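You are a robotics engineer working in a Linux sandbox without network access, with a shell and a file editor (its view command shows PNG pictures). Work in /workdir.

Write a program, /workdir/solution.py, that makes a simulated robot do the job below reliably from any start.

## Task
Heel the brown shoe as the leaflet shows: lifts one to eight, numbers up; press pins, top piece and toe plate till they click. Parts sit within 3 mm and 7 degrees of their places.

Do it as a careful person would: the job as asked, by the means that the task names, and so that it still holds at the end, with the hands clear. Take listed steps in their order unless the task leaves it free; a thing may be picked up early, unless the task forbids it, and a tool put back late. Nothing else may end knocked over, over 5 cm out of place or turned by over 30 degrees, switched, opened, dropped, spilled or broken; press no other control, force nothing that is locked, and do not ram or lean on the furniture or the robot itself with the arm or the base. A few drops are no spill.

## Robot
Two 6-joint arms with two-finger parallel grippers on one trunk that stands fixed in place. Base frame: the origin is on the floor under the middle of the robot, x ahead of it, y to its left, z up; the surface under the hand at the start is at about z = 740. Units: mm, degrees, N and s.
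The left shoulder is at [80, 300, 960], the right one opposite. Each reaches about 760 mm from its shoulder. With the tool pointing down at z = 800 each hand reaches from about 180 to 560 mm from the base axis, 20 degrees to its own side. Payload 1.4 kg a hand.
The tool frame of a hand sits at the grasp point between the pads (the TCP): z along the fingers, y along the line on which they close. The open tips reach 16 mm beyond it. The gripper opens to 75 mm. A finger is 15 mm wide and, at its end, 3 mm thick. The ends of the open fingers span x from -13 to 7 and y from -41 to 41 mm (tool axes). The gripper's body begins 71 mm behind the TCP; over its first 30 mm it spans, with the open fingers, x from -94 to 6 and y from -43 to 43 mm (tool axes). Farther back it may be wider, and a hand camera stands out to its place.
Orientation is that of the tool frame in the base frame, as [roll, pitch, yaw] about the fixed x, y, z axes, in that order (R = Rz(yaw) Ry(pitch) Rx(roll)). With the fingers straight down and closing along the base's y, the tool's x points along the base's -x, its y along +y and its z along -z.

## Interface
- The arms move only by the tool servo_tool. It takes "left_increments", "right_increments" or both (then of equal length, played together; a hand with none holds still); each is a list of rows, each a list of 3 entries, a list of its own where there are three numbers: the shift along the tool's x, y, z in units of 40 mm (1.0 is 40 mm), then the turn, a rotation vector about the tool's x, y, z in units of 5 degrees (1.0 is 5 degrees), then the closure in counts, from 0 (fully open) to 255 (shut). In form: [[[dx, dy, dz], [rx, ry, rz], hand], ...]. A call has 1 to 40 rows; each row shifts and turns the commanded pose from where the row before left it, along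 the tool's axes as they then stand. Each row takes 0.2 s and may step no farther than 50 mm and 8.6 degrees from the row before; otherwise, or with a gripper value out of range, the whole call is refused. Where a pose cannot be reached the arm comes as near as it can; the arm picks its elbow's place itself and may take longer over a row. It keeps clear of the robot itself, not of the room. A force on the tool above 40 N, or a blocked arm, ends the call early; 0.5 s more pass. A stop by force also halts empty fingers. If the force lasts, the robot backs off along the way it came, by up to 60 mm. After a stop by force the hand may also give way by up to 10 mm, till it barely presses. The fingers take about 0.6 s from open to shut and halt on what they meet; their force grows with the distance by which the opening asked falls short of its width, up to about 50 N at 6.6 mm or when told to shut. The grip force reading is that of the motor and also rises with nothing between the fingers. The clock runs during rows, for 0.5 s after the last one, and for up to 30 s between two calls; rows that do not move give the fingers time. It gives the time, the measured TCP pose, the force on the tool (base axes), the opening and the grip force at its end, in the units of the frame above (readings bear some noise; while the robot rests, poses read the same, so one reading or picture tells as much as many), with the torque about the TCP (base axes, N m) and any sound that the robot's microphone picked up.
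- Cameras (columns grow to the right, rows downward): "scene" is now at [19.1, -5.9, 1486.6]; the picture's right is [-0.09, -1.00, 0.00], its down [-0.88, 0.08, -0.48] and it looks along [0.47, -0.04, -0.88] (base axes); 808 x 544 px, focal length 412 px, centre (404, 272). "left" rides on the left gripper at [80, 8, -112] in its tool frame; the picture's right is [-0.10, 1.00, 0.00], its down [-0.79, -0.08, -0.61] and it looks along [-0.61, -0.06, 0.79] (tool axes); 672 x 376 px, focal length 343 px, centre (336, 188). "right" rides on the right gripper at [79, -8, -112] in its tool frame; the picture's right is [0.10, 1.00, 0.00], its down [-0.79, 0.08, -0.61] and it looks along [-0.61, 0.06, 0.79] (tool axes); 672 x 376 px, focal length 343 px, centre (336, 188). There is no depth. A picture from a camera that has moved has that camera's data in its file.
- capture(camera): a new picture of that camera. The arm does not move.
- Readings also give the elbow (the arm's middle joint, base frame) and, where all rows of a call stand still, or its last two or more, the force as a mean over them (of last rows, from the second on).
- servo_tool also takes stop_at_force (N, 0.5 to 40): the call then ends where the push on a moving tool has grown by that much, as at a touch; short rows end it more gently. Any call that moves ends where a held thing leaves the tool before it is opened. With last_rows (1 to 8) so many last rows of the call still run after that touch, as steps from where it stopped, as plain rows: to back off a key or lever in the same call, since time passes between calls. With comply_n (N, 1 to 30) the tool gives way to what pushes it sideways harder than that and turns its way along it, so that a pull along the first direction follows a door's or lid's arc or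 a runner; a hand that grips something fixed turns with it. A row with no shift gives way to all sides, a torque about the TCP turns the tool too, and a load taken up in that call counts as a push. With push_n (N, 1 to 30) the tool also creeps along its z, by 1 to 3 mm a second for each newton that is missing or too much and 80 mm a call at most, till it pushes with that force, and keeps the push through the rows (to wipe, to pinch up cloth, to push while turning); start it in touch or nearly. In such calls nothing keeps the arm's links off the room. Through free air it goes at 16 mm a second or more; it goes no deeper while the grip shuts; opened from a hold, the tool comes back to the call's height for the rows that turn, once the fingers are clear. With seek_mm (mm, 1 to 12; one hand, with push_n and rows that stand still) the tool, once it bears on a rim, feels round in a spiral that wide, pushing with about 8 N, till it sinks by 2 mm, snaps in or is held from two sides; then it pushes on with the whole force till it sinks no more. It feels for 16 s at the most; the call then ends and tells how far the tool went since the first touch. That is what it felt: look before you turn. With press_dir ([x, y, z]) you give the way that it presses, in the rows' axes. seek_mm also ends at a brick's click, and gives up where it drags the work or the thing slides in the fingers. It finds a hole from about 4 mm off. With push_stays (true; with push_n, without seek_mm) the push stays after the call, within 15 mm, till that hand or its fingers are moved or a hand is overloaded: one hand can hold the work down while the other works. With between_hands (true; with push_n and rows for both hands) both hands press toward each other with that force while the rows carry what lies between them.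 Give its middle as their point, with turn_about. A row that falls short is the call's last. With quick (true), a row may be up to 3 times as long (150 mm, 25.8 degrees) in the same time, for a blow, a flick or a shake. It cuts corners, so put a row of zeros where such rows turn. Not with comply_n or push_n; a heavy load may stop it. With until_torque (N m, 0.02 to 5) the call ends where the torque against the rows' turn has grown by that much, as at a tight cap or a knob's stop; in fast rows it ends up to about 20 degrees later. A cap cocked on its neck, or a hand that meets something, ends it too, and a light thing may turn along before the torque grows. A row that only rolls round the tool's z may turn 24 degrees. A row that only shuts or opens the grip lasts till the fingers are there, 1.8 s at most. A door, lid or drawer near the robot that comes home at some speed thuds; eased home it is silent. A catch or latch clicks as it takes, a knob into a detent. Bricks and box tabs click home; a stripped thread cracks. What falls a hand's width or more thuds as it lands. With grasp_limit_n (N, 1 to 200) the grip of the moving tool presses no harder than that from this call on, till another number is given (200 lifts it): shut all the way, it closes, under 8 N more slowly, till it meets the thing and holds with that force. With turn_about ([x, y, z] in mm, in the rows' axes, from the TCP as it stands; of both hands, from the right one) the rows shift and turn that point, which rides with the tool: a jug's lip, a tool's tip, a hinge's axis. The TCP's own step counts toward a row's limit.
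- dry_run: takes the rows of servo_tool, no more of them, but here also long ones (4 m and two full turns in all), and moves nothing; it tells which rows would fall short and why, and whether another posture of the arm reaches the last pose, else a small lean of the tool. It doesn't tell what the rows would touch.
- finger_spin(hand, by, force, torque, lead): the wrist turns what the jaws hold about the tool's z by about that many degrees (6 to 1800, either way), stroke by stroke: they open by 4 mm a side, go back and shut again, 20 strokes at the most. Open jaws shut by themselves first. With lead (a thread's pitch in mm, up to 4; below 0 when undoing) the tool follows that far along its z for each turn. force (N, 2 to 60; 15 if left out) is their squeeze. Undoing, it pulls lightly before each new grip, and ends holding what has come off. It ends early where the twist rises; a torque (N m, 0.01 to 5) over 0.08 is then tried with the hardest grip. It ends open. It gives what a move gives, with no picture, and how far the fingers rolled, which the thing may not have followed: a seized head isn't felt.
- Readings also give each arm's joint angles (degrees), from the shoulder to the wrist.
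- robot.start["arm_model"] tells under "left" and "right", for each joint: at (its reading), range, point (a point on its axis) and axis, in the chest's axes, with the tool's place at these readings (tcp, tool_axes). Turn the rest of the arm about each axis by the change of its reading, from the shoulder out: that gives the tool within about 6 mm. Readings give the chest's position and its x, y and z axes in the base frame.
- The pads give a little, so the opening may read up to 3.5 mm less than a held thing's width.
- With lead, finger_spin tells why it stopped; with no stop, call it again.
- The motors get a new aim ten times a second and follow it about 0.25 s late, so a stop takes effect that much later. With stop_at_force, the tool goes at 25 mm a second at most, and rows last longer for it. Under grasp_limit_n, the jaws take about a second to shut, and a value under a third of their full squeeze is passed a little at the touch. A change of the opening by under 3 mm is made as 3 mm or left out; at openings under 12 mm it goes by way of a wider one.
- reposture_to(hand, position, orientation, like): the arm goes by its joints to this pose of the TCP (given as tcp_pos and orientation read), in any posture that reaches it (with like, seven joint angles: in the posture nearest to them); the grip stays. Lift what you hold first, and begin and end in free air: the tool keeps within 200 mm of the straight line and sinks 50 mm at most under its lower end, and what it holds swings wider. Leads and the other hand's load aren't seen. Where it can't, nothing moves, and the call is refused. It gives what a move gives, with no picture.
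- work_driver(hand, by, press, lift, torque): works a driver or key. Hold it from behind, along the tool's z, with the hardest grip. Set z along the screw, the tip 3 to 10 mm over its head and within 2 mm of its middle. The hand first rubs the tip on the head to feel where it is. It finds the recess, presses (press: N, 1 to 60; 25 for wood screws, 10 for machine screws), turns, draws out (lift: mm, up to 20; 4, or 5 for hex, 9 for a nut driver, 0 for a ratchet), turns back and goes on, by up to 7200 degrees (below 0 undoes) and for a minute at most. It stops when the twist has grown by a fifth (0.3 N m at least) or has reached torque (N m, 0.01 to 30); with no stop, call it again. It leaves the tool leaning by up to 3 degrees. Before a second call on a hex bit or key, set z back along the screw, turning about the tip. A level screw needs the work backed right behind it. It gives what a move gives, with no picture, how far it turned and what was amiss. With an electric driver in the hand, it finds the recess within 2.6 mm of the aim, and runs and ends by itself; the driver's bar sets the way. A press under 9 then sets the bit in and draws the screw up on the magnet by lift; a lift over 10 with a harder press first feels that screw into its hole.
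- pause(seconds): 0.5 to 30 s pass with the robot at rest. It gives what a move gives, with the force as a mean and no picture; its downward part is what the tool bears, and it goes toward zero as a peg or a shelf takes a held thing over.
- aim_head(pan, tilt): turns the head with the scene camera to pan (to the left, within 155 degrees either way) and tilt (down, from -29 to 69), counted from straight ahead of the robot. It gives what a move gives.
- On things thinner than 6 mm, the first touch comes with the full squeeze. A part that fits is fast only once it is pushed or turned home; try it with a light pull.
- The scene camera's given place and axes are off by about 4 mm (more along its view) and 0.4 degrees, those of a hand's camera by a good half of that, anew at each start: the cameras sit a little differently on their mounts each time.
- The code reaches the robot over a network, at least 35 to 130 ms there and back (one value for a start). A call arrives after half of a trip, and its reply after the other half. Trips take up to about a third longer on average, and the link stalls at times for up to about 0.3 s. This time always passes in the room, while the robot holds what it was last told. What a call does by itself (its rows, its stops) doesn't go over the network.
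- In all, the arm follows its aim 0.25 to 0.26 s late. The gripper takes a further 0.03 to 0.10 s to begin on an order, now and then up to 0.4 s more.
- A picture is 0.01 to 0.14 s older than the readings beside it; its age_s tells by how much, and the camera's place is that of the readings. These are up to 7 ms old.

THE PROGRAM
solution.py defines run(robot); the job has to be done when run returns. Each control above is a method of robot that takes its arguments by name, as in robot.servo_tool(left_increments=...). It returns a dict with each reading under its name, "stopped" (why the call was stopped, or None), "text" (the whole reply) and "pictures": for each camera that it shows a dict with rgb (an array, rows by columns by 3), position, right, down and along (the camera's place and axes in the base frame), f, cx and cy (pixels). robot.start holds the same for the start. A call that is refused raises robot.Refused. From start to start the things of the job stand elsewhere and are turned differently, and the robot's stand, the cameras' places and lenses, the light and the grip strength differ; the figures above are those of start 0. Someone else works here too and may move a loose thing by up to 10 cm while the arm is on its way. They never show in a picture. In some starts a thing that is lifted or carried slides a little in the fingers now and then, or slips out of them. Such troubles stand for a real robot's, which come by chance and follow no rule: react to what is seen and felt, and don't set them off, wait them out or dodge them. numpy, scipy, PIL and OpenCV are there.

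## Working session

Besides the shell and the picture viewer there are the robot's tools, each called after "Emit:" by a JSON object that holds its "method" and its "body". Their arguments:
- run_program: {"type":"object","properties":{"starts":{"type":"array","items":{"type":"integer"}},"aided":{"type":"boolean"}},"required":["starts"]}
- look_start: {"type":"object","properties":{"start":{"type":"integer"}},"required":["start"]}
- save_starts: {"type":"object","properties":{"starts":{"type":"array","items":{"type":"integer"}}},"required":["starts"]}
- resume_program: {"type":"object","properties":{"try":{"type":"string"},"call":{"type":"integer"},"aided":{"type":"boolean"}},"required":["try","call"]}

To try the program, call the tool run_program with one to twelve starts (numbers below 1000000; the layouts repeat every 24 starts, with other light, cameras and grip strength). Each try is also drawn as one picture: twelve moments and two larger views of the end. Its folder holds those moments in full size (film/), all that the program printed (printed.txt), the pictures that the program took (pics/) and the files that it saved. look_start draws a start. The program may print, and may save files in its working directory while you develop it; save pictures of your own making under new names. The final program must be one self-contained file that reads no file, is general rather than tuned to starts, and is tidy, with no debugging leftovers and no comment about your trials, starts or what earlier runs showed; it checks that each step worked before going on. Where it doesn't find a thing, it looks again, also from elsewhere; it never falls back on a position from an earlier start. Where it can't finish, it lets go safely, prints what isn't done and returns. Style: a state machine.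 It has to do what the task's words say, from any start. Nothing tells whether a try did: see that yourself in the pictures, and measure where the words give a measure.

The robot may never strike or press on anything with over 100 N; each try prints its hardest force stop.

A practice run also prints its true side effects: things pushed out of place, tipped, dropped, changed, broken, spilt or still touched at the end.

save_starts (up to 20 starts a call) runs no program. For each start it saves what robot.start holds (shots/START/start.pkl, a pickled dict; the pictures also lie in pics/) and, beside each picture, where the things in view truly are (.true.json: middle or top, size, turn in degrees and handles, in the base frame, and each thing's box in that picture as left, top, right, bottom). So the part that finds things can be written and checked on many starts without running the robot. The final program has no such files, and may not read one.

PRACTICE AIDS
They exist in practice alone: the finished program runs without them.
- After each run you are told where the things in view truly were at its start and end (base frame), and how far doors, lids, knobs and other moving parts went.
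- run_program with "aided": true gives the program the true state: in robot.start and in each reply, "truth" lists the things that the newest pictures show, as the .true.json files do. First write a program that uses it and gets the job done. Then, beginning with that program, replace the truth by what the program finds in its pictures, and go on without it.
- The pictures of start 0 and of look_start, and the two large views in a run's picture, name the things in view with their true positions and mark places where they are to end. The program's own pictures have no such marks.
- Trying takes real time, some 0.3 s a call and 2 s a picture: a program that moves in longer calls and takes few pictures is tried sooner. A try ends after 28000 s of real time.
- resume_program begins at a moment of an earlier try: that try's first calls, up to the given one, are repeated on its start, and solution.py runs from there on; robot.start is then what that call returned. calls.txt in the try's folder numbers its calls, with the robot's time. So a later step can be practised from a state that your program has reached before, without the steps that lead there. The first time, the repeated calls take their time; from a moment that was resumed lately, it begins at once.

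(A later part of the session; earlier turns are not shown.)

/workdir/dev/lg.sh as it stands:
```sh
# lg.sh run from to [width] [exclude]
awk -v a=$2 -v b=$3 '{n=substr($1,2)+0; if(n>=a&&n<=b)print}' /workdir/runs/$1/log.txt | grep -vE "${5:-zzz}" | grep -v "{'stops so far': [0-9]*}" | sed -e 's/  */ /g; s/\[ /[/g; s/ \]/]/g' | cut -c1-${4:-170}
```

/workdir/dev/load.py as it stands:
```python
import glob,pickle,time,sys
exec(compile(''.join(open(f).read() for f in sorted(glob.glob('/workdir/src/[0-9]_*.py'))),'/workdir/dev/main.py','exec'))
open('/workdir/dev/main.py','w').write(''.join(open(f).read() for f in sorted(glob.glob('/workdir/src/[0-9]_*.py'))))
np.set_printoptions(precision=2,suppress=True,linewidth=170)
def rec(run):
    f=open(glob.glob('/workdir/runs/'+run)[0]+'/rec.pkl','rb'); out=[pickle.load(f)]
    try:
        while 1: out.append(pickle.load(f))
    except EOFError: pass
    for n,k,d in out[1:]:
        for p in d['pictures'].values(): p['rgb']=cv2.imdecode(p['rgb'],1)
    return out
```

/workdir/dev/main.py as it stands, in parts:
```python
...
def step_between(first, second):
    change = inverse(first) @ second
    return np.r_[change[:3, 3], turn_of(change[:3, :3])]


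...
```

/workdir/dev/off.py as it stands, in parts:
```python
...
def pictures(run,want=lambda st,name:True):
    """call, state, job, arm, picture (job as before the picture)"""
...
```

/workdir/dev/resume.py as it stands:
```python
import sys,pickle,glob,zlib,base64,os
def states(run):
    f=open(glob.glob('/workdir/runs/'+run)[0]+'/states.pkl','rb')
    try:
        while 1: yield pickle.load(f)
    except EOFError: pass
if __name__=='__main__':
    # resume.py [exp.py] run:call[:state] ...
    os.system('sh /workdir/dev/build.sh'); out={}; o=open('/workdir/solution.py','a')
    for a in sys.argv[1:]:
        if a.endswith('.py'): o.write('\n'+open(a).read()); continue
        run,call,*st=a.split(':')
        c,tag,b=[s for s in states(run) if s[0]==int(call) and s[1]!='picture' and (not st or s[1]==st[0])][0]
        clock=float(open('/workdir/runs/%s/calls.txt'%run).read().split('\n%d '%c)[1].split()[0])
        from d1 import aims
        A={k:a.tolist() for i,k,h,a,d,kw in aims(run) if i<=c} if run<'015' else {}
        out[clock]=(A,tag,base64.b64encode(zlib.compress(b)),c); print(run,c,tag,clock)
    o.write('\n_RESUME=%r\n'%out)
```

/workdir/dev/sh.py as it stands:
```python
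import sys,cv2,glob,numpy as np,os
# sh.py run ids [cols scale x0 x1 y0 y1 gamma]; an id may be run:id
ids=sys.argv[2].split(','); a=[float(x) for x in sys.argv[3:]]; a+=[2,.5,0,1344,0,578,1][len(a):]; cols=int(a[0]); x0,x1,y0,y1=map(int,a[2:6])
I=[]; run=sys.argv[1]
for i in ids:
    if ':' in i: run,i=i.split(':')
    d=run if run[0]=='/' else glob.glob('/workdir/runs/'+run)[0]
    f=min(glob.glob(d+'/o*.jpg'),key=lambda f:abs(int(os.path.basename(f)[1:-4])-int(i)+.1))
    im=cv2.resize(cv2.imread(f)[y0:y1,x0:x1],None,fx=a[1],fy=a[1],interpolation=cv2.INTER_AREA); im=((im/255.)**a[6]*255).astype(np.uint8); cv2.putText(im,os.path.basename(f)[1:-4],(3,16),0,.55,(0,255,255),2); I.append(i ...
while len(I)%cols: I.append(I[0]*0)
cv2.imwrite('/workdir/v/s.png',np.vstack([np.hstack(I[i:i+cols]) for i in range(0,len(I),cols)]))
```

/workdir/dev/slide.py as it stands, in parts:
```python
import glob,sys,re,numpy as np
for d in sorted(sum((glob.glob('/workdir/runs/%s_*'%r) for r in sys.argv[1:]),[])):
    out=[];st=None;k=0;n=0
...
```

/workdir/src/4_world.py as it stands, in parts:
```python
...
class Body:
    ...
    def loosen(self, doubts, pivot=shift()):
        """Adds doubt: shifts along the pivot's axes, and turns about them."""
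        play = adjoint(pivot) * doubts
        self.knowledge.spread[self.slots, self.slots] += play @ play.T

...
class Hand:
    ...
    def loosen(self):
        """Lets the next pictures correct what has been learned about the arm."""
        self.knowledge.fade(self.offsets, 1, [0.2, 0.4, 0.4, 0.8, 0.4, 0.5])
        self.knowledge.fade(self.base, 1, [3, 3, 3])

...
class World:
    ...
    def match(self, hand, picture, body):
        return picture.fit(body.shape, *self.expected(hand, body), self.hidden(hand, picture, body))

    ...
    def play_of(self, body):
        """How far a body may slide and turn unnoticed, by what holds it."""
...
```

View /workdir/v/s.png

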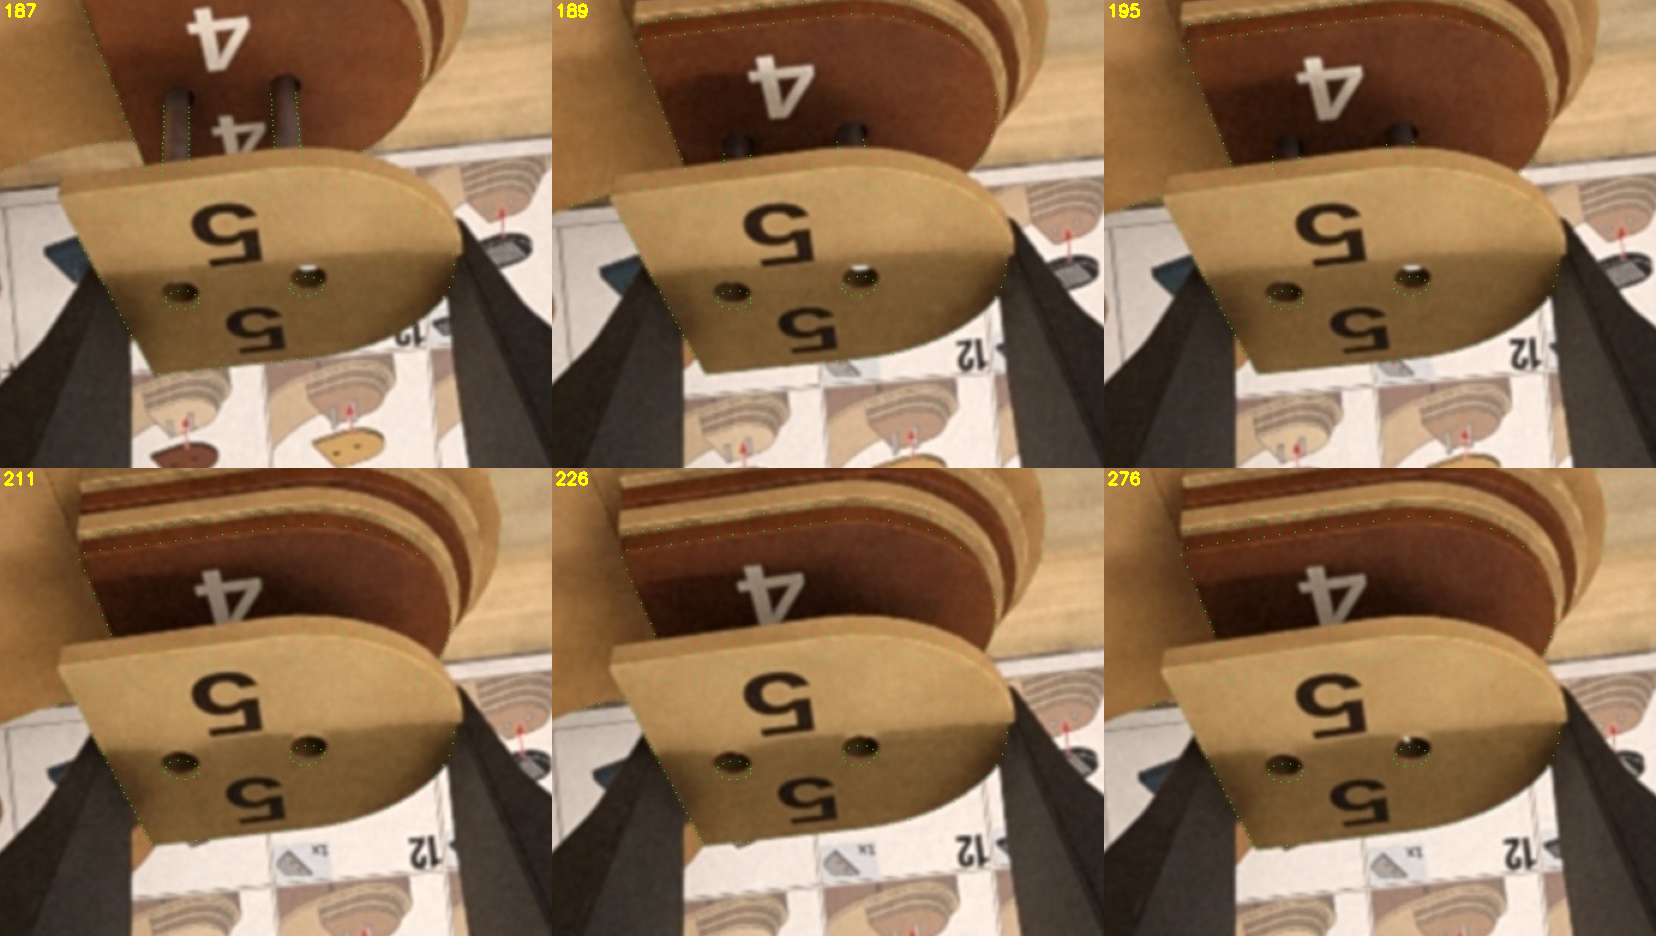

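```bash
cd /workdir/dev; cat > k2.py <<'E'
from off import *
runs=sorted(d.split('/')[-1] for r in sys.argv[2:] for d in glob.glob('/workdir/runs/%s_*'%r))[int(sys.argv[1])::2]
for run in runs:
    out=[]; n={}; k={}
    for c,st,job,arm,pic in pictures(run,lambda st,n:st=='offer' and 'pin' not in n):
        p=job.part; w=job.bench.world
        if p.parent is not arm: continue
        key=(p.name,arm.name,job.misses); k[key]=k.get(key,0)+1
        if k[key]>3: continue
        p.loosen([0.15,0.15,0.15,0.4,0.4,0.4]); m=w.match(arm,pic,p)
        if not m or m.share>0.9 or m.share<0.6: continue
        p.loosen(0.5*w.play_of(p)); m2=w.match(arm,pic,p); d=step_between(m.frame,m2.frame)
        if np.abs(d[:3]).max()>1 or abs(d[3])>2.5:
            n[key[:2]]=n.get(key[:2],0)+1
            if n[key[:2]]<3: out.append('%d %s#%d %.2f>%.2f[%.1f %.1f r%.0f]'%(c,p.name.replace('lift ','L').replace(' piece',''),k[key],m.share,m2.share,*d[1:4]))
    print(run[-3:],'; '.join(out),flush=True)
E
(timeout 560 python k2.py 0 033 035 > /tmp/a0 & timeout 560 python k2.py 1 033 035 > /tmp/a1; wait); cat /tmp/a0 /tmp/a1 | grep ">" | cut -c1-330
```

```text
100 304 top#1 0.84>1.00[-4.0 -1.7 r-1]
104 356 top#2 0.75>0.94[2.3 3.1 r3]; 358 top#3 0.73>0.92[2.0 2.7 r3]
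107 347 top#1 0.81>0.98[-2.4 -2.0 r-1]
110 235 L7#3 0.84>0.86[1.2 0.6 r0]; 270 top#1 0.78>0.95[-3.1 -1.8 r-1]
115 313 top#1 0.89>0.97[-1.9 -0.8 r-1]; 315 top#2 0.79>0.90[2.0 0.9 r1]; 354 toe plate#3 0.84>0.90[1.1 0.8 r0]
t98 479 top#2 0.76>0.95[2.9 2.0 r1]; 482 top#3 0.81>1.00[2.6 1.8 r1]
120 313 top#1 0.84>0.97[-2.4 -1.3 r-1]
127 360 top#2 0.78>0.95[2.8 1.7 r1]; 362 top#3 0.83>0.94[2.5 1.6 r1]
133 103 L2#1 0.87>0.63[1.8 0.7 r7]; 170 L5#1 0.63>0.91[3.7 0.7 r-3]; 174 L5#2 0.67>0.94[4.0 0.8 r-3]; 406 top#2 0.79>0.98[2.0 1.5 r1]; 409 top#3 0.86>0.97[1.4 1.0 r1]
136 356 top#1 0.79>0.97[-3.7 -2.4 r-1]
140 420 top#2 0.75>0.94[2.9 1.7 r1]; 424 top#3 0.76>0.92[2.4 1.4 r1]
142 287 top#2 0.76>0.87[2.9 2.3 r2]; 290 top#3 0.76>0.86[2.7 2.2 r2]
102 365 top#1 0.76>1.00[-1.9 -1.5 r-1]; 368 top#2 0.76>0.98[1.7 1.3 r1]
106 306 top#2 0.78>0.94[3.3 2.7 r2]; 308 top#3 0.81>0.97[3.0 2.4 r2]
108 261 L8#1 0.89>0.90[-1.5 -0.4 r-0]; 287 top#1 0.86>0.97[-2.0 -1.9 r-1]; 291 top#2 0.86>0.97[1.4 1.2 r1]
114 339 top#1 0.73>0.87[-2.0 -2.7 r-3]
t97 336 top#2 0.73>0.98[2.1 2.9 r3]; 338 top#3 0.79>0.89[1.9 2.6 r2]
129 337 top#1 0.76>0.94[-1.0 -0.9 r-1]; 340 top#2 0.79>0.95[2.4 2.3 r2]
135 365 top#2 0.78>0.95[3.0 2.0 r2]; 369 top#3 0.78>0.95[2.5 1.8 r1]
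137 365 top#1 0.84>0.98[-3.0 -1.6 r-1]
141 308 top#1 0.86>0.98[-1.5 -1.1 r-1]; 312 top#2 0.75>1.00[2.1 1.4 r1]
145 223 L5#2 0.64>0.90[1.2 -0.1 r1]; 225 L5#3 0.64>0.96[3.8 -0.1 r-1]; 387 top#1 0.83>0.92[-1.7 -1.9 r-2]; 389 top#2 0.81>0.95[0.9 1.2 r1]
```

```bash
cd /workdir; sh dev/lg.sh 035_start127 352 388 175 "settle|bear|=="; python dev/sh.py 035_start127 354,358,360,362,376,378 3 1.4 470 860 150 480
```

```text
[353 594] look l top piece:0.95/1.00[0.5 -0.4 0.5 -0.1 -0. 0.1] block:0.86/0.83
[353 594] lined up [0.16 -1.07 -0.1 0.48 1.01 0.02] 0.1
[354 596] grip 45.6 [1.1 0.54 -2.77]
[354 596] opening 45.6
[356 601] look l shoe:0.92/0.29[1.8 -1.1 0.2 -0. 0. 0.2] L8:0.79/0.58 top piece:0.94/1.00[-0.4 -4.1 -2.5 -1.8 -0.5 1.]
[360 609] look l shoe:0.93/0.34[-0.4 0.3 0.1 0. 0. -0.] L8:0.82/0.48 top piece:0.79/1.00[-0.3 1.3 0.9 0.6 0.5 -0.1]
[362 611] look l shoe:0.90/0.35[0.1 -0.1 0.2 -0. 0. 0.] L8:0.72/0.47 top piece:0.81/1.00[-0.2 0.6 0.3 0.1 -0. 0.1]
[362 611] lined up [-0.35 0.69 -0. 0.78 -0.4 0.13] 7.4
[363 613] swing -10.4 [-0.05 0.4 1.39 1.02 -0.5 1.44] [-0.2 0.4 0.3]
[364 613] look l shoe:0.88/0.45[-0.7 0.6 -0.4 0.1 -0. -0.1] L8:0.76/0.40 top piece:0.79/1.00[-0.1 0.4 0.2 0.1 -0.2 0.1]
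[364 613] inhand [-0.66 -2.35 -0.96 -2.04 -0.39 1.01]
[364 613] RES ON top piece l 28 try 0 swung [-1.3 0.1 -1.6 0.1] seen [0.6 -0.3 -1.3 1.7] tops [1.2 0. 1.2 0.6]
[373 624] RES NOCLICK top piece l 28 try 0 swung [-1.3 0.1 -1.6 0.1] seen [-0.8 -2.7 -1.1 1.5] tops [1.2 0. 1.2 0.6]
[375 626] swing 10.0 [-1.13 -3.73 14.49 -0.21 0.16 1.59] [0.1 0.1 -1.1]
[377 629] look l shoe:0.92/0.32[0.8 -1.3 0.1 0. 0. 0.2] L8:0.78/0.57 top piece:0.84/1.00[0. 0.3 0.2 -0.1 -0.1 -0.1]
[381 637] look l shoe:0.88/0.32[-0.5 0.3 -0.3 0.1 -0. -0.1] L8:0.84/0.48 top piece:0.86/1.00[0.1 0.5 0.3 0.1 0.2 0.]
[385 644] look l shoe:0.89/0.31[0.4 -0.1 0. 0. -0. 0.] L8:0.91/0.50 top piece:0.84/1.00[0.1 0.5 0.3 0. 0.1 -0.1]
[387 647] look l shoe:0.86/0.32[-0.2 0.1 -0.1 0. -0. -0.] L8:0.94/0.48 top piece:0.90/1.00[0.1 0.5 0.3 0.2 0.1 -0.1]
[387 647] lined up [0.01 0.52 -0. 0.95 -0.42 -0.08] 8.9
```

View /workdir/v/s.png

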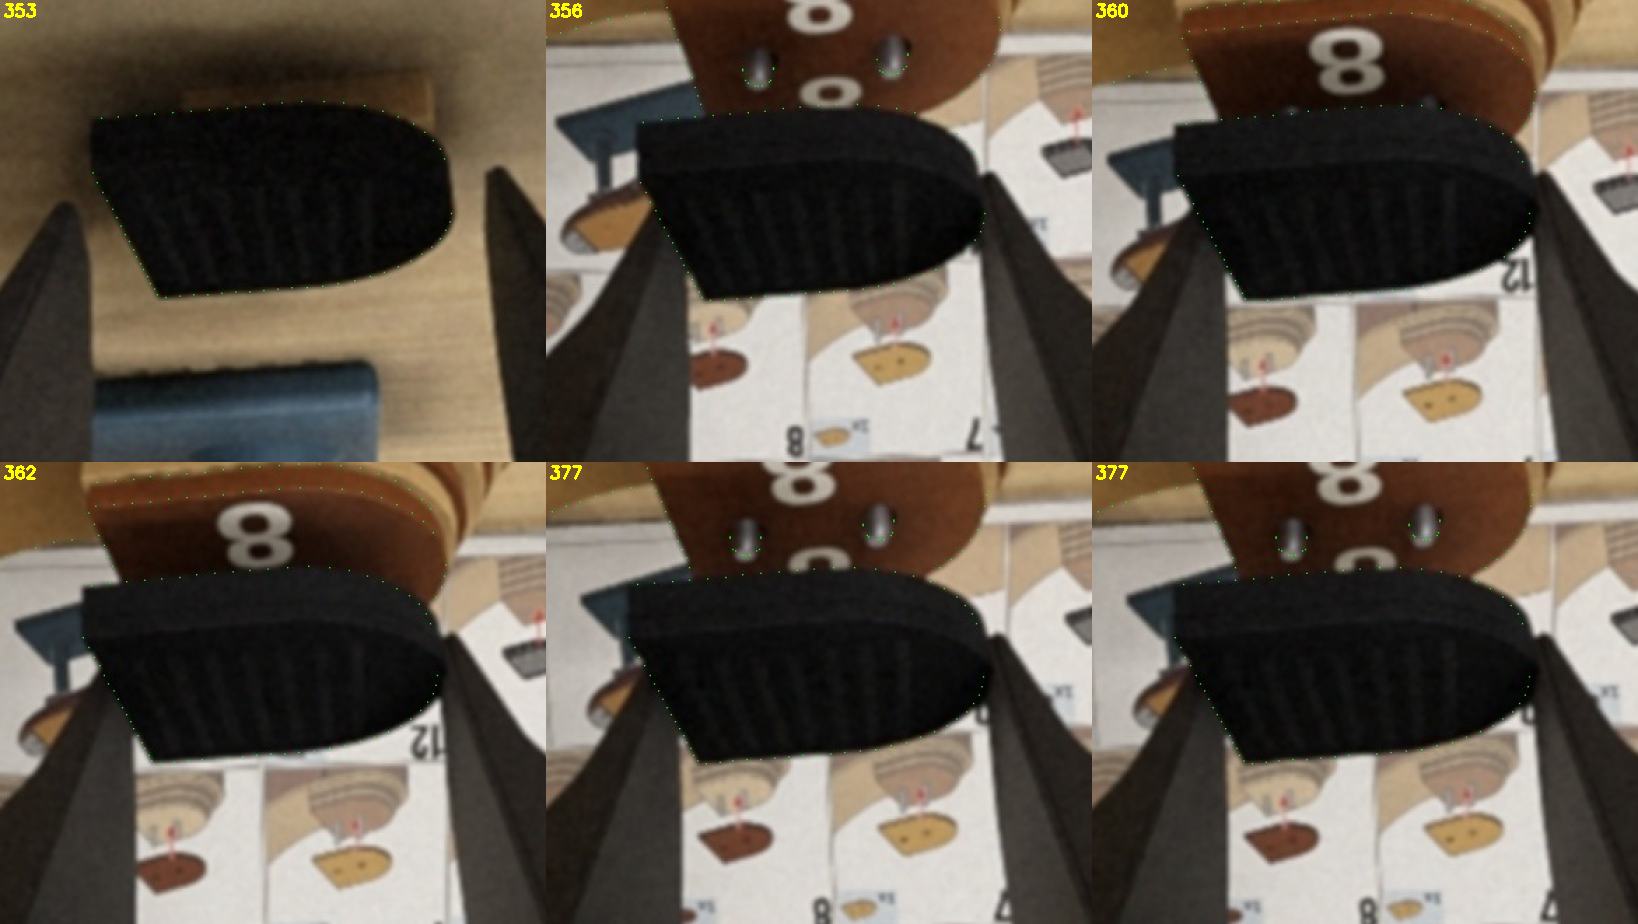

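```bash
cd /workdir; ls; ls src bak | head -60; wc -l src/*.py; diff -r src bak/src_035 && echo same
```

```text
bak
dev
pics
runs
shots
solution.py
src
start0
v
bak:
src_021
src_025
src_028
src_032
src_033
src_035

src:
1_geometry.py
2_shapes.py
3_vision.py
4_world.py
5_arm.py
6_bench.py
7_job.py
   91 src/1_geometry.py
  176 src/2_shapes.py
  226 src/3_vision.py
  372 src/4_world.py
  174 src/5_arm.py
  177 src/6_bench.py
  480 src/7_job.py
 1696 total
same
```

```bash
cd /workdir; cat src/1_*.py src/2_*.py src/3_*.py
```

```text
"""Heels the brown shoe: two pins, lifts one to eight, the top piece and the toe plate.

The hand cameras find each thing by its outline. One Kalman filter holds the places of the
things together with the errors of the arms, and every picture refines both. A state machine
(class Job) takes the parts in the leaflet's order and checks each step before the next.
Units: mm, degrees, N. Poses are 4 x 4 matrices; a step is a small shift and turn (6 numbers).
"""
import contextlib
import enum
import functools
import itertools
from typing import NamedTuple

import cv2
import numpy as np

RAD = np.pi / 180
UP = np.array([0.0, 0.0, 1.0])


# ---------------------------------------------------------------- rigid motions

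def unit(vectors):
    return vectors / (np.linalg.norm(vectors, axis=-1, keepdims=True) + 1e-12)


def turn(vector):
    return cv2.Rodrigues(np.asarray(vector, float) * RAD)[0]


def turn_of(rotation):
    return cv2.Rodrigues(np.ascontiguousarray(rotation))[0].ravel() / RAD


def squared_up(axes):
    """The rotation whose columns are nearest to the three given axes."""
    u, _, v = np.linalg.svd(np.array(axes, float).T)
    return u @ v


def pose(rotation, position=(0, 0, 0)):
    result = np.eye(4)
    result[:3, :3], result[:3, 3] = rotation, position
    return result


def shift(x=0.0, y=0.0, z=0.0):
    return pose(np.eye(3), (x, y, z))


def spin(x=0.0, y=0.0, z=0.0):
    return pose(turn((x, y, z)))


def inverse(frame):
    return pose(frame[:3, :3].T, -frame[:3, :3].T @ frame[:3, 3])


def carry(frame, points):
    return np.asarray(points, float) @ frame[:3, :3].T + frame[:3, 3]


def step(values):
    return pose(turn(values[3:]), values[:3])


def step_between(first, second):
    change = inverse(first) @ second
    return np.r_[change[:3, 3], turn_of(change[:3, :3])]


def adjoint(frame):
    """Takes a step in the frame's own axes to the same motion about the outer origin."""
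    result = np.zeros((6, 6))
    result[:3, :3] = result[3:, 3:] = frame[:3, :3]
    result[:3, 3:] = np.cross(frame[:3, 3], frame[:3, :3].T).T * RAD
    return result


def heading(vector):
    return np.arctan2(vector[1], vector[0]) / RAD


def lean_of(frame):
    return np.arccos(np.clip(frame[2, 2], -1, 1)) / RAD


def levelled(frame):
    return pose(turn(UP * heading(frame[:3, 0])), frame[:3, 3])


# ---------------------------------------------------------------- shapes of the things
# Flat things and the shoe: origin on the top face between the two holes, x toward the back of
# the heel. Pins: origin at the lower end, z along the pin.

BOARD_Z, BOARD_BEYOND_SHOE = 749.0, 150.0
REST_HEIGHT = 9.0
BLOCK_HEIGHT = 15.8
SEAT_HEIGHT = 122.8
LIFT_THICKNESS, TOP_THICKNESS, PLATE_THICKNESS = 4.2, 7.5, 3.5
LIFT_PITCH, SOCKET_DEPTH, PEG_LENGTH = 4.5, 3.0, 5.5
PIN_LENGTH, PIN_RADIUS, PIN_DEPTH = 51.0, 2.5, 10.5
HOLE_X, BREAST_X, BLOCK_HOLE_X = 11.0, -23.0, 22.5
TOE = np.array([-210.1, -4.0, 36.1])
BALL = np.array([-168.0, 0.0, 36.1])  # the middle of the sole's flat part
STAND = np.array([(-91, 0, -90), (125, 60, 40)])  # middle and half size, seen from the shoe
WORKPLACE = np.array([(-61, 60, -40), (435, 210, 125)])  # likewise: the board and all that is on it

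SOLE = [
    (-124.7, 46.4, 36.1), (-133.2, 47.5, 36.1), (-143.4, 48.0, 36.1), (-156.1, 47.1, 36.1),
    (-166.4, 45.5, 36.1), (-176.4, 43.3, 36.1), (-188.7, 38.8, 36.1), (-203.5, 32.1, 36.1),
    (-211.2, 27.9, 36.1), (-225.0, 19.3, 36.1), (-229.5, 15.4, 36.1), (-233.6, 9.7, 36.1),
    (-233.6, -15.7, 36.1), (-228.4, -23.4, 36.1), (-221.1, -28.5, 36.1), (-213.1, -33.1, 36.1),
    (-198.8, -39.8, 36.1), (-190.6, -42.6, 36.1), (-177.1, -46.2, 36.1), (-167.5, -46.8, 36.1),
    (-144.1, -46.3, 36.1), (-133.3, -44.1, 36.1), (-122.5, -39.2, 36.1), (-112.9, -34.8, 34.6),
    (-98.0, -29.2, 29.3), (-84.2, -24.8, 22.3), (-75.8, -24.0, 17.6), (-65.9, -24.4, 12.2),
    (-56.9, -25.2, 7.7), (-48.7, -26.1, 4.3), (-41.7, -26.9, 2.0), (-34.5, -28.0, 0.7),
    (-25.8, -29.8, 0), (-17.3, -31.5, 0), (-9.6, -32.7, 0), (23.2, -32.6, 0), (31.4, -30.3, 0),
    (39.6, -25.8, 0), (44.4, -21.6, 0), (48.3, -15.5, 0), (51.4, -5.9, 0), (51.5, 5.4, 0),
    (50.2, 10.5, 0), (47.4, 17.7, 0), (41.8, 24.7, 0), (32.2, 30.3, 0), (22.9, 32.9, 0),
    (11.2, 34.0, 0), (2.8, 34.5, 0), (-12.9, 34.5, 0), (-29.2, 34.0, 0.1), (-37.4, 33.7, 1.0),
    (-45.7, 33.8, 3.4), (-54.1, 34.1, 6.5), (-62.4, 34.5, 10.2), (-70.5, 35.2, 14.6),
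    (-78.3, 36.1, 19.1), (-85.6, 37.6, 23.1), (-101.3, 42.0, 30.7), (-109.2, 43.8, 33.4),
    (-117.8, 45.4, 35.6)]
PLATE_HALF = [(7.1, 32.7), (-8.0, 24.45), (-17.0, 18.1), (-21.25, 11.8)]

# The numerals 1 to 8 as 12 x 16 bitmaps of 1 mm dots; each lift bears its numeral twice.
NUMERALS = [np.unpackbits(np.frombuffer(bytes.fromhex(bits), np.uint8)).reshape(16, 12) for bits in (
    "0000701f03702700700700700700700700700703fe3fe000",
    "0001f83fc79e70e00e01e03c0780f01e03c07807fe7fe7fe",
    "0001f83fc71c70e00c01c0780f801c00e20e70e3fc3fc000",
    "00003c07c07c0fc0dc19c39c31c61cffffff01c01c01c000",
    "0003fc3fc3003003003783fc30e00e00600e70e3fc1f8000",
    "0001f83fc79c7007007f8ffc79c70e70e70e71e3fc3f80e0",
    "0007fe7fe00e00c01c0180380700700e00e00e00c00c0000",
    "0003fc7fc71e70e70e39c1f83fc70e70e70e70e7fe3fc0f0")]
NUMERAL_Y = (13.1, -13.9)
BLANK = "blank"  # the underside of a lift

# The hand, in its tool frame; a finger's y counts from its inner face.
FINGERTIP = np.array([2.0, 0.0, 12.3])  # the middle of a finger's rounded end
FINGERTIP_RADIUS = 4.0
FINGER_LINES = [((6.15, 2.31, 15.14), (6.31, 7.22, -12.88), 12),
                ((6.31, 7.22, -12.88), (6.70, 20.09, -44.59), 16),
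                ((-2.37, -0.04, 16.80), (-16.80, -0.09, 1.31), 10),
                ((-16.80, -0.09, 1.31), (-48.40, 1.85, -35.20), 12)]
FINGER_HULL = [(6, 0, 16), (6, 2.5, 15), (-2, 0, 16), (-17, 0, 1), (-78, 2, -70), (6.5, 7.2, -13),
               (7, 0, -70), (7, 20, -45), (7, 24, -56), (7, 24, -70)]


def both_fingers(points, opening):
    points = np.asarray(points, float) + (0, opening / 2, 0)
    return [points, points * (1, -1, 1)]


def along_line(start, end, count):
    start, end = np.array(start, float), np.array(end, float)
    shares = (np.arange(count)[:, None] + 0.5) / count
    return start + shares * (end - start), np.tile(unit(end - start), (count, 1))


def joined(pieces):
    return tuple(np.concatenate(column) for column in zip(*pieces))


class Slab:
    """A plate with a counterclockwise outline, round holes or rivets, and a colour or number."""
    size_doubt = 0.003

    def __init__(self, outline, thickness, marks, radius, face, spacing=2.5, depth=None, plain=False):
        self.outline = np.array([(*corner, 0)[:3] for corner in outline], float)
        self.thickness, self.face = thickness, face
        self.rim, self.rim_way = joined(
            along_line(a, b, max(1, round(np.linalg.norm(b - a) / spacing)))
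            for a, b in zip(self.outline, np.roll(self.outline, -1, 0)))
        ring = np.array([turn(UP * angle)[:, 0] for angle in range(0, 360, 30)])
        self.marks = [(mark + radius * ring, np.cross(UP, ring)) for mark in np.array(marks, float)]
        self.corners = np.vstack([self.outline, self.outline - UP * (depth or thickness)])
        self.middle = (self.outline.min(0) + self.outline.max(0)) / 2
        self.size = np.ptp(self.outline, axis=0)
        self.plain = ((self.rim - self.middle) * (0.75, 0.35, 1) + self.middle)[:None if plain else 0:7]
        self.doubt = np.r_[0.1, 0.1, 0.1, 25 / self.size[1], 25 / self.size[0], 8 / self.size.max()]

    def edges(self, eye, focal):
        """Points and directions of the edges that stand apart when seen from the eye."""
        sight = eye - self.rim
        wall = unit(np.cross(sight, self.rim_way))[:, 2] * self.thickness
        wall *= focal / np.linalg.norm(sight, axis=1)
        lower = wall > 3.5
        upper = (lower | (wall < 0.6)) & (unit(sight)[:, 2] > 0.15)
        if self.face == "black":  # only its silhouette shows
            lower, upper = wall > 0, wall <= 0
        return joined([(self.rim[upper], self.rim_way[upper]), *self.marks,
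                       (self.rim[lower] - UP * self.thickness, self.rim_way[lower])])

    def hulls(self):
        return [self.corners]


class Rod:
    """A pin with chamfered ends, whose lower part may be sunk in a hole."""
    middle = UP * PIN_LENGTH / 2
    size = np.full(2, 2 * PIN_RADIUS)
    doubt = np.array([0.15, 0.15, 0.4, 0.5, 0.5, 1000])
    size_doubt = 0.05
    sunk = 0.0

    @property
    def corners(self):
        return np.array(list(itertools.product((-2, 2), (-2, 2), (self.sunk, PIN_LENGTH))), float)

    def edges(self, eye, focal):
        side = unit(np.cross(UP, eye))
        pieces = [along_line(way * PIN_RADIUS + (self.sunk + 2) * UP, way * PIN_RADIUS + (PIN_LENGTH - 2) * UP,
                             int(0.6 * (PIN_LENGTH - self.sunk))) for way in (side, -side)]
        for end, outward in ((PIN_LENGTH, UP), (0, -UP))[:1 if self.sunk else 2]:
            sight = unit(eye - end * UP)
            ahead = unit(outward - sight * (outward @ sight))
            ways = np.array([turn(sight * angle) @ ahead for angle in range(-45, 46, 15)])
            radial = unit(ways * (1, 1, 0))
            face, shoulder = radial * (PIN_RADIUS - 1), radial * PIN_RADIUS - outward
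            points = np.where(((face - shoulder) * ways).sum(1, keepdims=True) > 0, face, shoulder)
            pieces.append((points + end * UP, np.cross(sight, ways)))
        return joined(pieces)

    def hulls(self):
        return [self.corners]


class Fingers:
    """The two fingers of a hand at its present opening."""
    middle = np.zeros(3)
    doubt = np.array([0.2, 0.2, 0.2, 0.2, 0.2, 0.2])
    size_doubt = 0.002
    opening = 0.0

    def edges(self, eye, focal):
        return joined(along_line(*line, count) for *ends, count in FINGER_LINES
                      for line in both_fingers(ends, self.opening))

    def hulls(self):
        return both_fingers(FINGER_HULL, self.opening)


def heel_outline(layer, inset):
    radius, breast = 31.0 - layer - inset, BREAST_X + inset
    centre = 18.55 - 1.6 * layer
    back = [(centre + radius * np.cos(a), radius * np.sin(a)) for a in np.linspace(-90, 90, 25) * RAD]
    return [(breast, radius), (breast, -radius), *back]


HEEL_HOLES = [(-HOLE_X, 0, 0), (HOLE_X, 0, 0)]
RIVETS = [(0, -10, 0), (0, 10, 0)]
PINS = ["pin 1", "pin 2"]
LIFTS = [f"lift {number}" for number in range(1, 9)]
HEEL = [*LIFTS, "top piece"]
SHAPES = {
    "shoe": Slab(SOLE, 4.5, [*HEEL_HOLES, *(TOE + RIVETS)], 2.9, "tan, drilled", spacing=3.5, depth=50, plain=True),
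    "block": Slab([(42.5, 15), (-42.5, 15), (-42.5, -15), (42.5, -15)], BLOCK_HEIGHT,
                  [(-BLOCK_HOLE_X, 0, 0), (BLOCK_HOLE_X, 0, 0)], 3.2, "tan, drilled"),
    **{name: Slab(heel_outline(layer, 0.2), LIFT_THICKNESS, HEEL_HOLES, 2.95, layer)
       for layer, name in enumerate(LIFTS, 1)},
    "top piece": Slab(heel_outline(9, 0.4), TOP_THICKNESS, [], 0, "black"),
    "toe plate": Slab(PLATE_HALF + [(x, -y) for x, y in PLATE_HALF[::-1]], PLATE_THICKNESS, RIVETS, 2.7, "grey"),
    **{name: Rod() for name in PINS}}


# ---------------------------------------------------------------- pictures

class Match(NamedTuple):
    """A shape fitted to a picture: its pose in the camera's frame, and how sure that is."""
    frame: np.ndarray
    spread: np.ndarray
    pull: np.ndarray = np.zeros(6)  # how much farther the picture alone would take it
    share: float = 1.0  # of the edges in view, those that were found
    seen: float = 1.0  # of all edges, those in view

    def better_than(self, share, seen):
        return self.share > share and self.seen > seen


class Picture:
    """A picture of a hand camera, in which shapes are searched for and fitted."""
    DIRECTIONS = 12
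    FEWEST_POINTS = 16
    HAND_ROW = 0.77  # below this share of the rows a picture shows only the hand

    def __init__(self, shot):
        self.focal = shot["f"]
        self.centre = np.array([shot["cx"], shot["cy"]]) - 0.5
        colours = cv2.GaussianBlur(np.asarray(shot["rgb"], np.float32), (0, 0), 0.7)
        colours = colours[:int(len(colours) * self.HAND_ROW)]
        self.colours = colours * np.float32(150 / max(np.percentile(colours.mean(2), 75), 40))
        self.size = np.array(colours.shape[1::-1])
        slopes = np.stack([cv2.Sobel(self.colours, -1, *order) for order in ((1, 0), (0, 1))], -1)
        strongest = (slopes ** 2).sum(-1).argmax(-1)
        slopes = np.take_along_axis(slopes, strongest[..., None, None], 2)[:, :, 0]
        whole = slopes.astype(np.int16)
        rows, columns = np.nonzero(cv2.Canny(whole[..., 0].copy(), whole[..., 1].copy(), 24, 44, L2gradient=True))
        self.edge_pixels = np.c_[columns, rows]
        self.edge_ways = unit(slopes[rows, columns][:, ::-1] * (-1, 1))
        self.edge_maps = self.direction_maps(self.edge_pixels, self.edge_ways, self.size, 2.0)

    def project(self, points):
        return points[..., :2] / np.maximum(points[..., 2:], 5) * self.focal + self.centre

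    def on_level(self, camera, pixels, height):
        rays = np.c_[(pixels - self.centre) / self.focal, np.ones(len(pixels))] @ camera[:3, :3].T
        return camera[:2, 3] + rays[:, :2] * (height - camera[2, 3]) / np.minimum(rays[:, 2:], -0.05)

    def sample(self, pixels):
        pixels = pixels.astype(np.float32)
        return cv2.remap(self.colours, pixels[..., 0], pixels[..., 1], cv2.INTER_CUBIC,
                         borderMode=cv2.BORDER_REPLICATE)

    def cover(self, hulls):
        """A mask of what the given convex bodies (in the camera's frame) hide."""
        mask = np.zeros(self.size[::-1], np.uint8)
        for hull in hulls:
            hull = hull[hull[:, 2] > 15]
            if len(hull) > 2:
                cv2.fillConvexPoly(mask, cv2.convexHull(self.project(hull).round().astype(np.int32)), 1)
        return cv2.dilate(mask, np.ones((9, 9), np.uint8))

    def shows(self, points, hidden):
        pixels = self.project(points)
        inside = (points[:, 2] > 40) & (pixels > 4).all(1) & (pixels < self.size - 5).all(1)
        columns, rows = np.clip(pixels, 0, self.size - 1).astype(int).T
        return inside & (hidden[rows, columns] == 0)

    def bins(self, ways):
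        return np.round(heading(ways.T) / 180 * self.DIRECTIONS).astype(int) % self.DIRECTIONS

    def direction_maps(self, cells, ways, size, slack):
        """For each direction, a map of how near an edge of about that direction is."""
        inside = (cells >= 0).all(1) & (cells < size).all(1)
        maps = []
        for angle in np.arange(self.DIRECTIONS) * np.pi / self.DIRECTIONS:
            chosen = cells[inside & (np.abs(ways @ (np.cos(angle), np.sin(angle))) > 0.95)]
            free = np.ones(size[::-1], np.uint8)
            free[chosen[:, 1], chosen[:, 0]] = 0
            distance = np.minimum(cv2.distanceTransform(free, cv2.DIST_L2, 3), 5 * slack)
            maps.append(np.exp(-0.5 * (distance / slack) ** 2))
        return np.array(maps, np.float32)

    def outline(self, shape, frame, hidden):
        """Visible edge points: pixels, directions, pixel change per step, and the share in view."""
        points, ways = shape.edges(inverse(frame)[:3, 3], self.focal)
        shown = self.shows(carry(frame, points), hidden)
        points, ways = points[shown], ways[shown]
        pixels = self.project(carry(frame, points))
        moves = [*np.eye(3), *(np.cross(axis, points) * RAD for axis in np.eye(3)), ways]
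        change = np.stack([self.project(carry(frame, points + 0.01 * move)) - pixels for move in moves], -1)
        return pixels, unit(change[..., 6]), change[..., :6] * 100, shown.mean()

    def edge_offsets(self, pixels, ways, reach):
        """How far across each model edge the picture's edge lies, and whether there is one."""
        offsets = np.arange(-reach - 1, reach + 1.01, 0.5)
        across = pixels[:, None] + offsets[:, None] * (ways[:, None, ::-1] * (-1, 1))
        profile = sum(self.sample(across + along * ways[:, None]) for along in (-1, 0, 1)) / 3
        slope = np.linalg.norm(profile[:, 2:] - profile[:, :-2], axis=2) / np.sqrt(3)
        before, here, after, offsets = slope[:, :-2], slope[:, 1:-1], slope[:, 2:], offsets[2:-2]
        worth = np.minimum(here, 10) * np.exp(-0.5 * (offsets / (0.6 * reach)) ** 2)
        worth *= (here >= before) & (here > after) & (here > 2.5)
        best = np.arange(len(pixels)), worth.argmax(1)
        bend = np.minimum(before[best] - 2 * here[best] + after[best], -1e-6)
        fine = np.clip(0.25 * (before[best] - after[best]) / bend, -0.25, 0.25)
        return offsets[best[1]] + fine, worth[best] > 0

    def best_shift(self, pixels, ways, spread):
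        reach = int(min(3.5 * np.sqrt(spread.diagonal().max()) + 2, 45))
        maps = np.pad(self.edge_maps, ((0, 0), (reach, reach), (reach, reach)))
        span = 2 * reach + 1
        votes = sum(maps[way, row:row + span, column:column + span]
                    for (column, row), way in zip(pixels.round().astype(int), self.bins(ways)))
        shifts = np.mgrid[:span, :span][::-1].reshape(2, -1).T - reach
        oddness = (shifts @ np.linalg.inv(spread) * shifts).sum(1)
        return shifts[(votes.ravel() / len(pixels) - 0.01 * oddness).argmax()]

    def fit(self, shape, expected, spread, hidden):
        """Fits the shape near the expected pose, whose covariance is spread."""
        pixels, _, change, _ = self.outline(shape, expected, hidden)
        if len(pixels) < self.FEWEST_POINTS:
            return None
        common = change.mean(0)
        wander = common @ spread @ common.T + 0.1 * np.eye(2)
        gain = spread @ common.T @ np.linalg.inv(wander)
        root = np.linalg.cholesky(spread - gain @ common @ spread + 1e-6 * np.eye(6))
        _, sizes, modes = np.linalg.svd(change.reshape(-1, 6) @ root / np.sqrt(len(pixels)), full_matrices=False)
        starts = itertools.product(*[(0, 1, -1, 2, -2)[:1 + 2 * int(size / 2.5)] for size in sizes[:2]])
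        reaches = (7, 5, 4, 3, 2, 2) if sizes[0] > 4 else (5, 3, 2, 2) if sizes[0] > 1 else (3, 2, 2)
        best = None
        for start in sorted(starts, key=np.linalg.norm):
            moved = root @ (start @ modes[:2])
            pixels, ways, _, _ = self.outline(shape, expected @ step(moved), hidden)
            if len(pixels) >= self.FEWEST_POINTS:
                moved += gain @ self.best_shift(pixels, ways, wander)
                match = self.refine(shape, expected, spread, hidden, moved, reaches)
                if match and not (best and best.share >= match.share):
                    best = match
                if best and best.share > 0.93:
                    break
        return best

    def refine(self, shape, expected, spread, hidden, moved, reaches):
        stiffness = np.linalg.inv(spread + 1e-6 * np.eye(6))
        for reach in reaches:
            pixels, ways, change, seen = self.outline(shape, expected @ step(moved), hidden)
            if len(pixels) < self.FEWEST_POINTS:
                return None
            misses, found = self.edge_offsets(pixels, ways, reach)
            slopes = np.einsum("ni,nij->nj", ways[:, ::-1] * (-1, 1), change)
            for scale in (reach / 2, reach / 4, reach / 5):
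                weighted = slopes.T * found / (1 + (misses / scale) ** 2) / (reach / 4) ** 2
                better = np.linalg.solve(weighted @ slopes + stiffness, weighted @ misses - stiffness @ moved)
                moved, misses = moved + better, misses - slopes @ better
        frame = expected @ step(moved)
        noise = np.linalg.inv(weighted @ slopes + 1e-3 * np.eye(6))
        depth = np.r_[inverse(frame)[:3, 3] * shape.size_doubt, 0, 0, 0]
        return Match(frame, noise + np.diag(shape.doubt ** 2) + np.outer(depth, depth), noise @ weighted @ misses,
                     (found & (np.abs(misses) < 0.9)).mean(), seen)

    def candidates(self, camera, hidden, shapes, height, cell, count):
        """For each shape, the likeliest poses in which it lies flat with its origin at that height."""
        free = hidden[self.edge_pixels[:, 1], self.edge_pixels[:, 0]] == 0
        pixels, onward = self.edge_pixels[free], (self.edge_pixels + self.edge_ways)[free]
        spots = self.on_level(camera, pixels, height)
        spots = spots[np.linalg.norm(spots - camera[:2, 3], axis=1) < 1.7 * (camera[2, 3] - height)]
        if len(spots) < 20:
            return [[] for _ in shapes]
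        low, size = spots.min(0), (np.ptp(spots, axis=0) / cell).astype(int) + 1
        margin = int(max(np.linalg.norm(shape.size) for shape in shapes) / 2 / cell) + 2

        @functools.cache
        def maps_at(rise):
            spots = self.on_level(camera, pixels, height + rise)
            ways = unit(self.on_level(camera, onward, height + rise) - spots)
            maps = self.direction_maps(((spots - low) / cell).round().astype(int) + margin, ways, size + 2 * margin, 1)
            return [*(maps - 0.7 * maps.mean(0)), -maps.max(0)]

        def votes(shape, rotation):
            chosen = np.linspace(0, len(shape.rim) - 1, 44).astype(int)
            points = np.vstack([shape.rim[chosen], shape.plain])
            kinds = [*self.bins(shape.rim_way[chosen] @ rotation.T)] + [-1] * len(shape.plain)
            cells = ((points - shape.middle) @ rotation[:2].T / cell).round().astype(int) + margin
            return sum(maps_at(12 * round(z / 12))[kind][y:y + size[1], x:x + size[0]]
                       for (x, y), kind, z in zip(cells, kinds, points[:, 2])) / len(chosen)

        turns = [turn(UP * angle) for angle in range(0, 360, 6)]
        results = []
        for shape in shapes:
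            scores = np.array([votes(shape, rotation) for rotation in turns])
            best, found = scores.max(0), []
            while len(found) < count and best.max() > 0.15:
                y, x = np.unravel_index(best.argmax(), best.shape)
                middle = pose(turns[scores[:, y, x].argmax()], (*(low + np.array([x, y]) * cell), height))
                found.append(middle @ shift(*-shape.middle[:2]))
                cv2.circle(best, (int(x), int(y)), 6, 0, -1)
            results.append(found)
        return results

    def number(self, frame):
        """The number on the lift at that pose, BLANK, or None. Odd numbers are dark, even ones light."""
        y, x = np.mgrid[-8.5:9, 6.5:-7:-1]
        patches = [self.sample(self.project(carry(frame, np.dstack([x, y + middle, 0 * x])))).mean(2)
                   for middle in NUMERAL_Y]
        if max(patch.std() / patch.mean() for patch in patches) < 0.08:
            return BLANK
        likeness = [max(((-1) ** number * cv2.matchTemplate(
            patch, cv2.GaussianBlur(numeral.astype(np.float32), (0, 0), 0.8), cv2.TM_CCOEFF_NORMED)).max()
            for patch in patches) for number, numeral in enumerate(NUMERALS, 1)]
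        return int(np.argmax(likeness)) + 1 if max(likeness) > 0.7 else None

    def face(self, shape, frame, hidden):
        """What the top face of the shape shows: a lift's number, else its colour."""
        if isinstance(shape.face, int):
            return self.number(frame)
        points = carry(frame, np.vstack([shape.middle + share * (shape.rim - shape.middle) for share in (0.5, 0.8)]))
        points = points[self.shows(points, hidden)]
        if not len(points):
            return None
        red, green, blue = np.median(self.sample(self.project(points)[None])[0], axis=0)
        if blue > 1.45 * red + 5:
            return "blue"
        if blue > 0.8 * red - 3:
            return "black" if green < 70 else "grey"
        if green < 0.66 * red:
            return "red"
        holes = carry(frame, np.reshape([ring.mean(0) for ring, _ in shape.marks], (-1, 3)))
        holes = self.project(holes[self.shows(holes, hidden)])
        return "tan, drilled" if len(holes) > 1 and self.sample(holes[None])[..., 0].max() < 0.85 * red else "tan"
```

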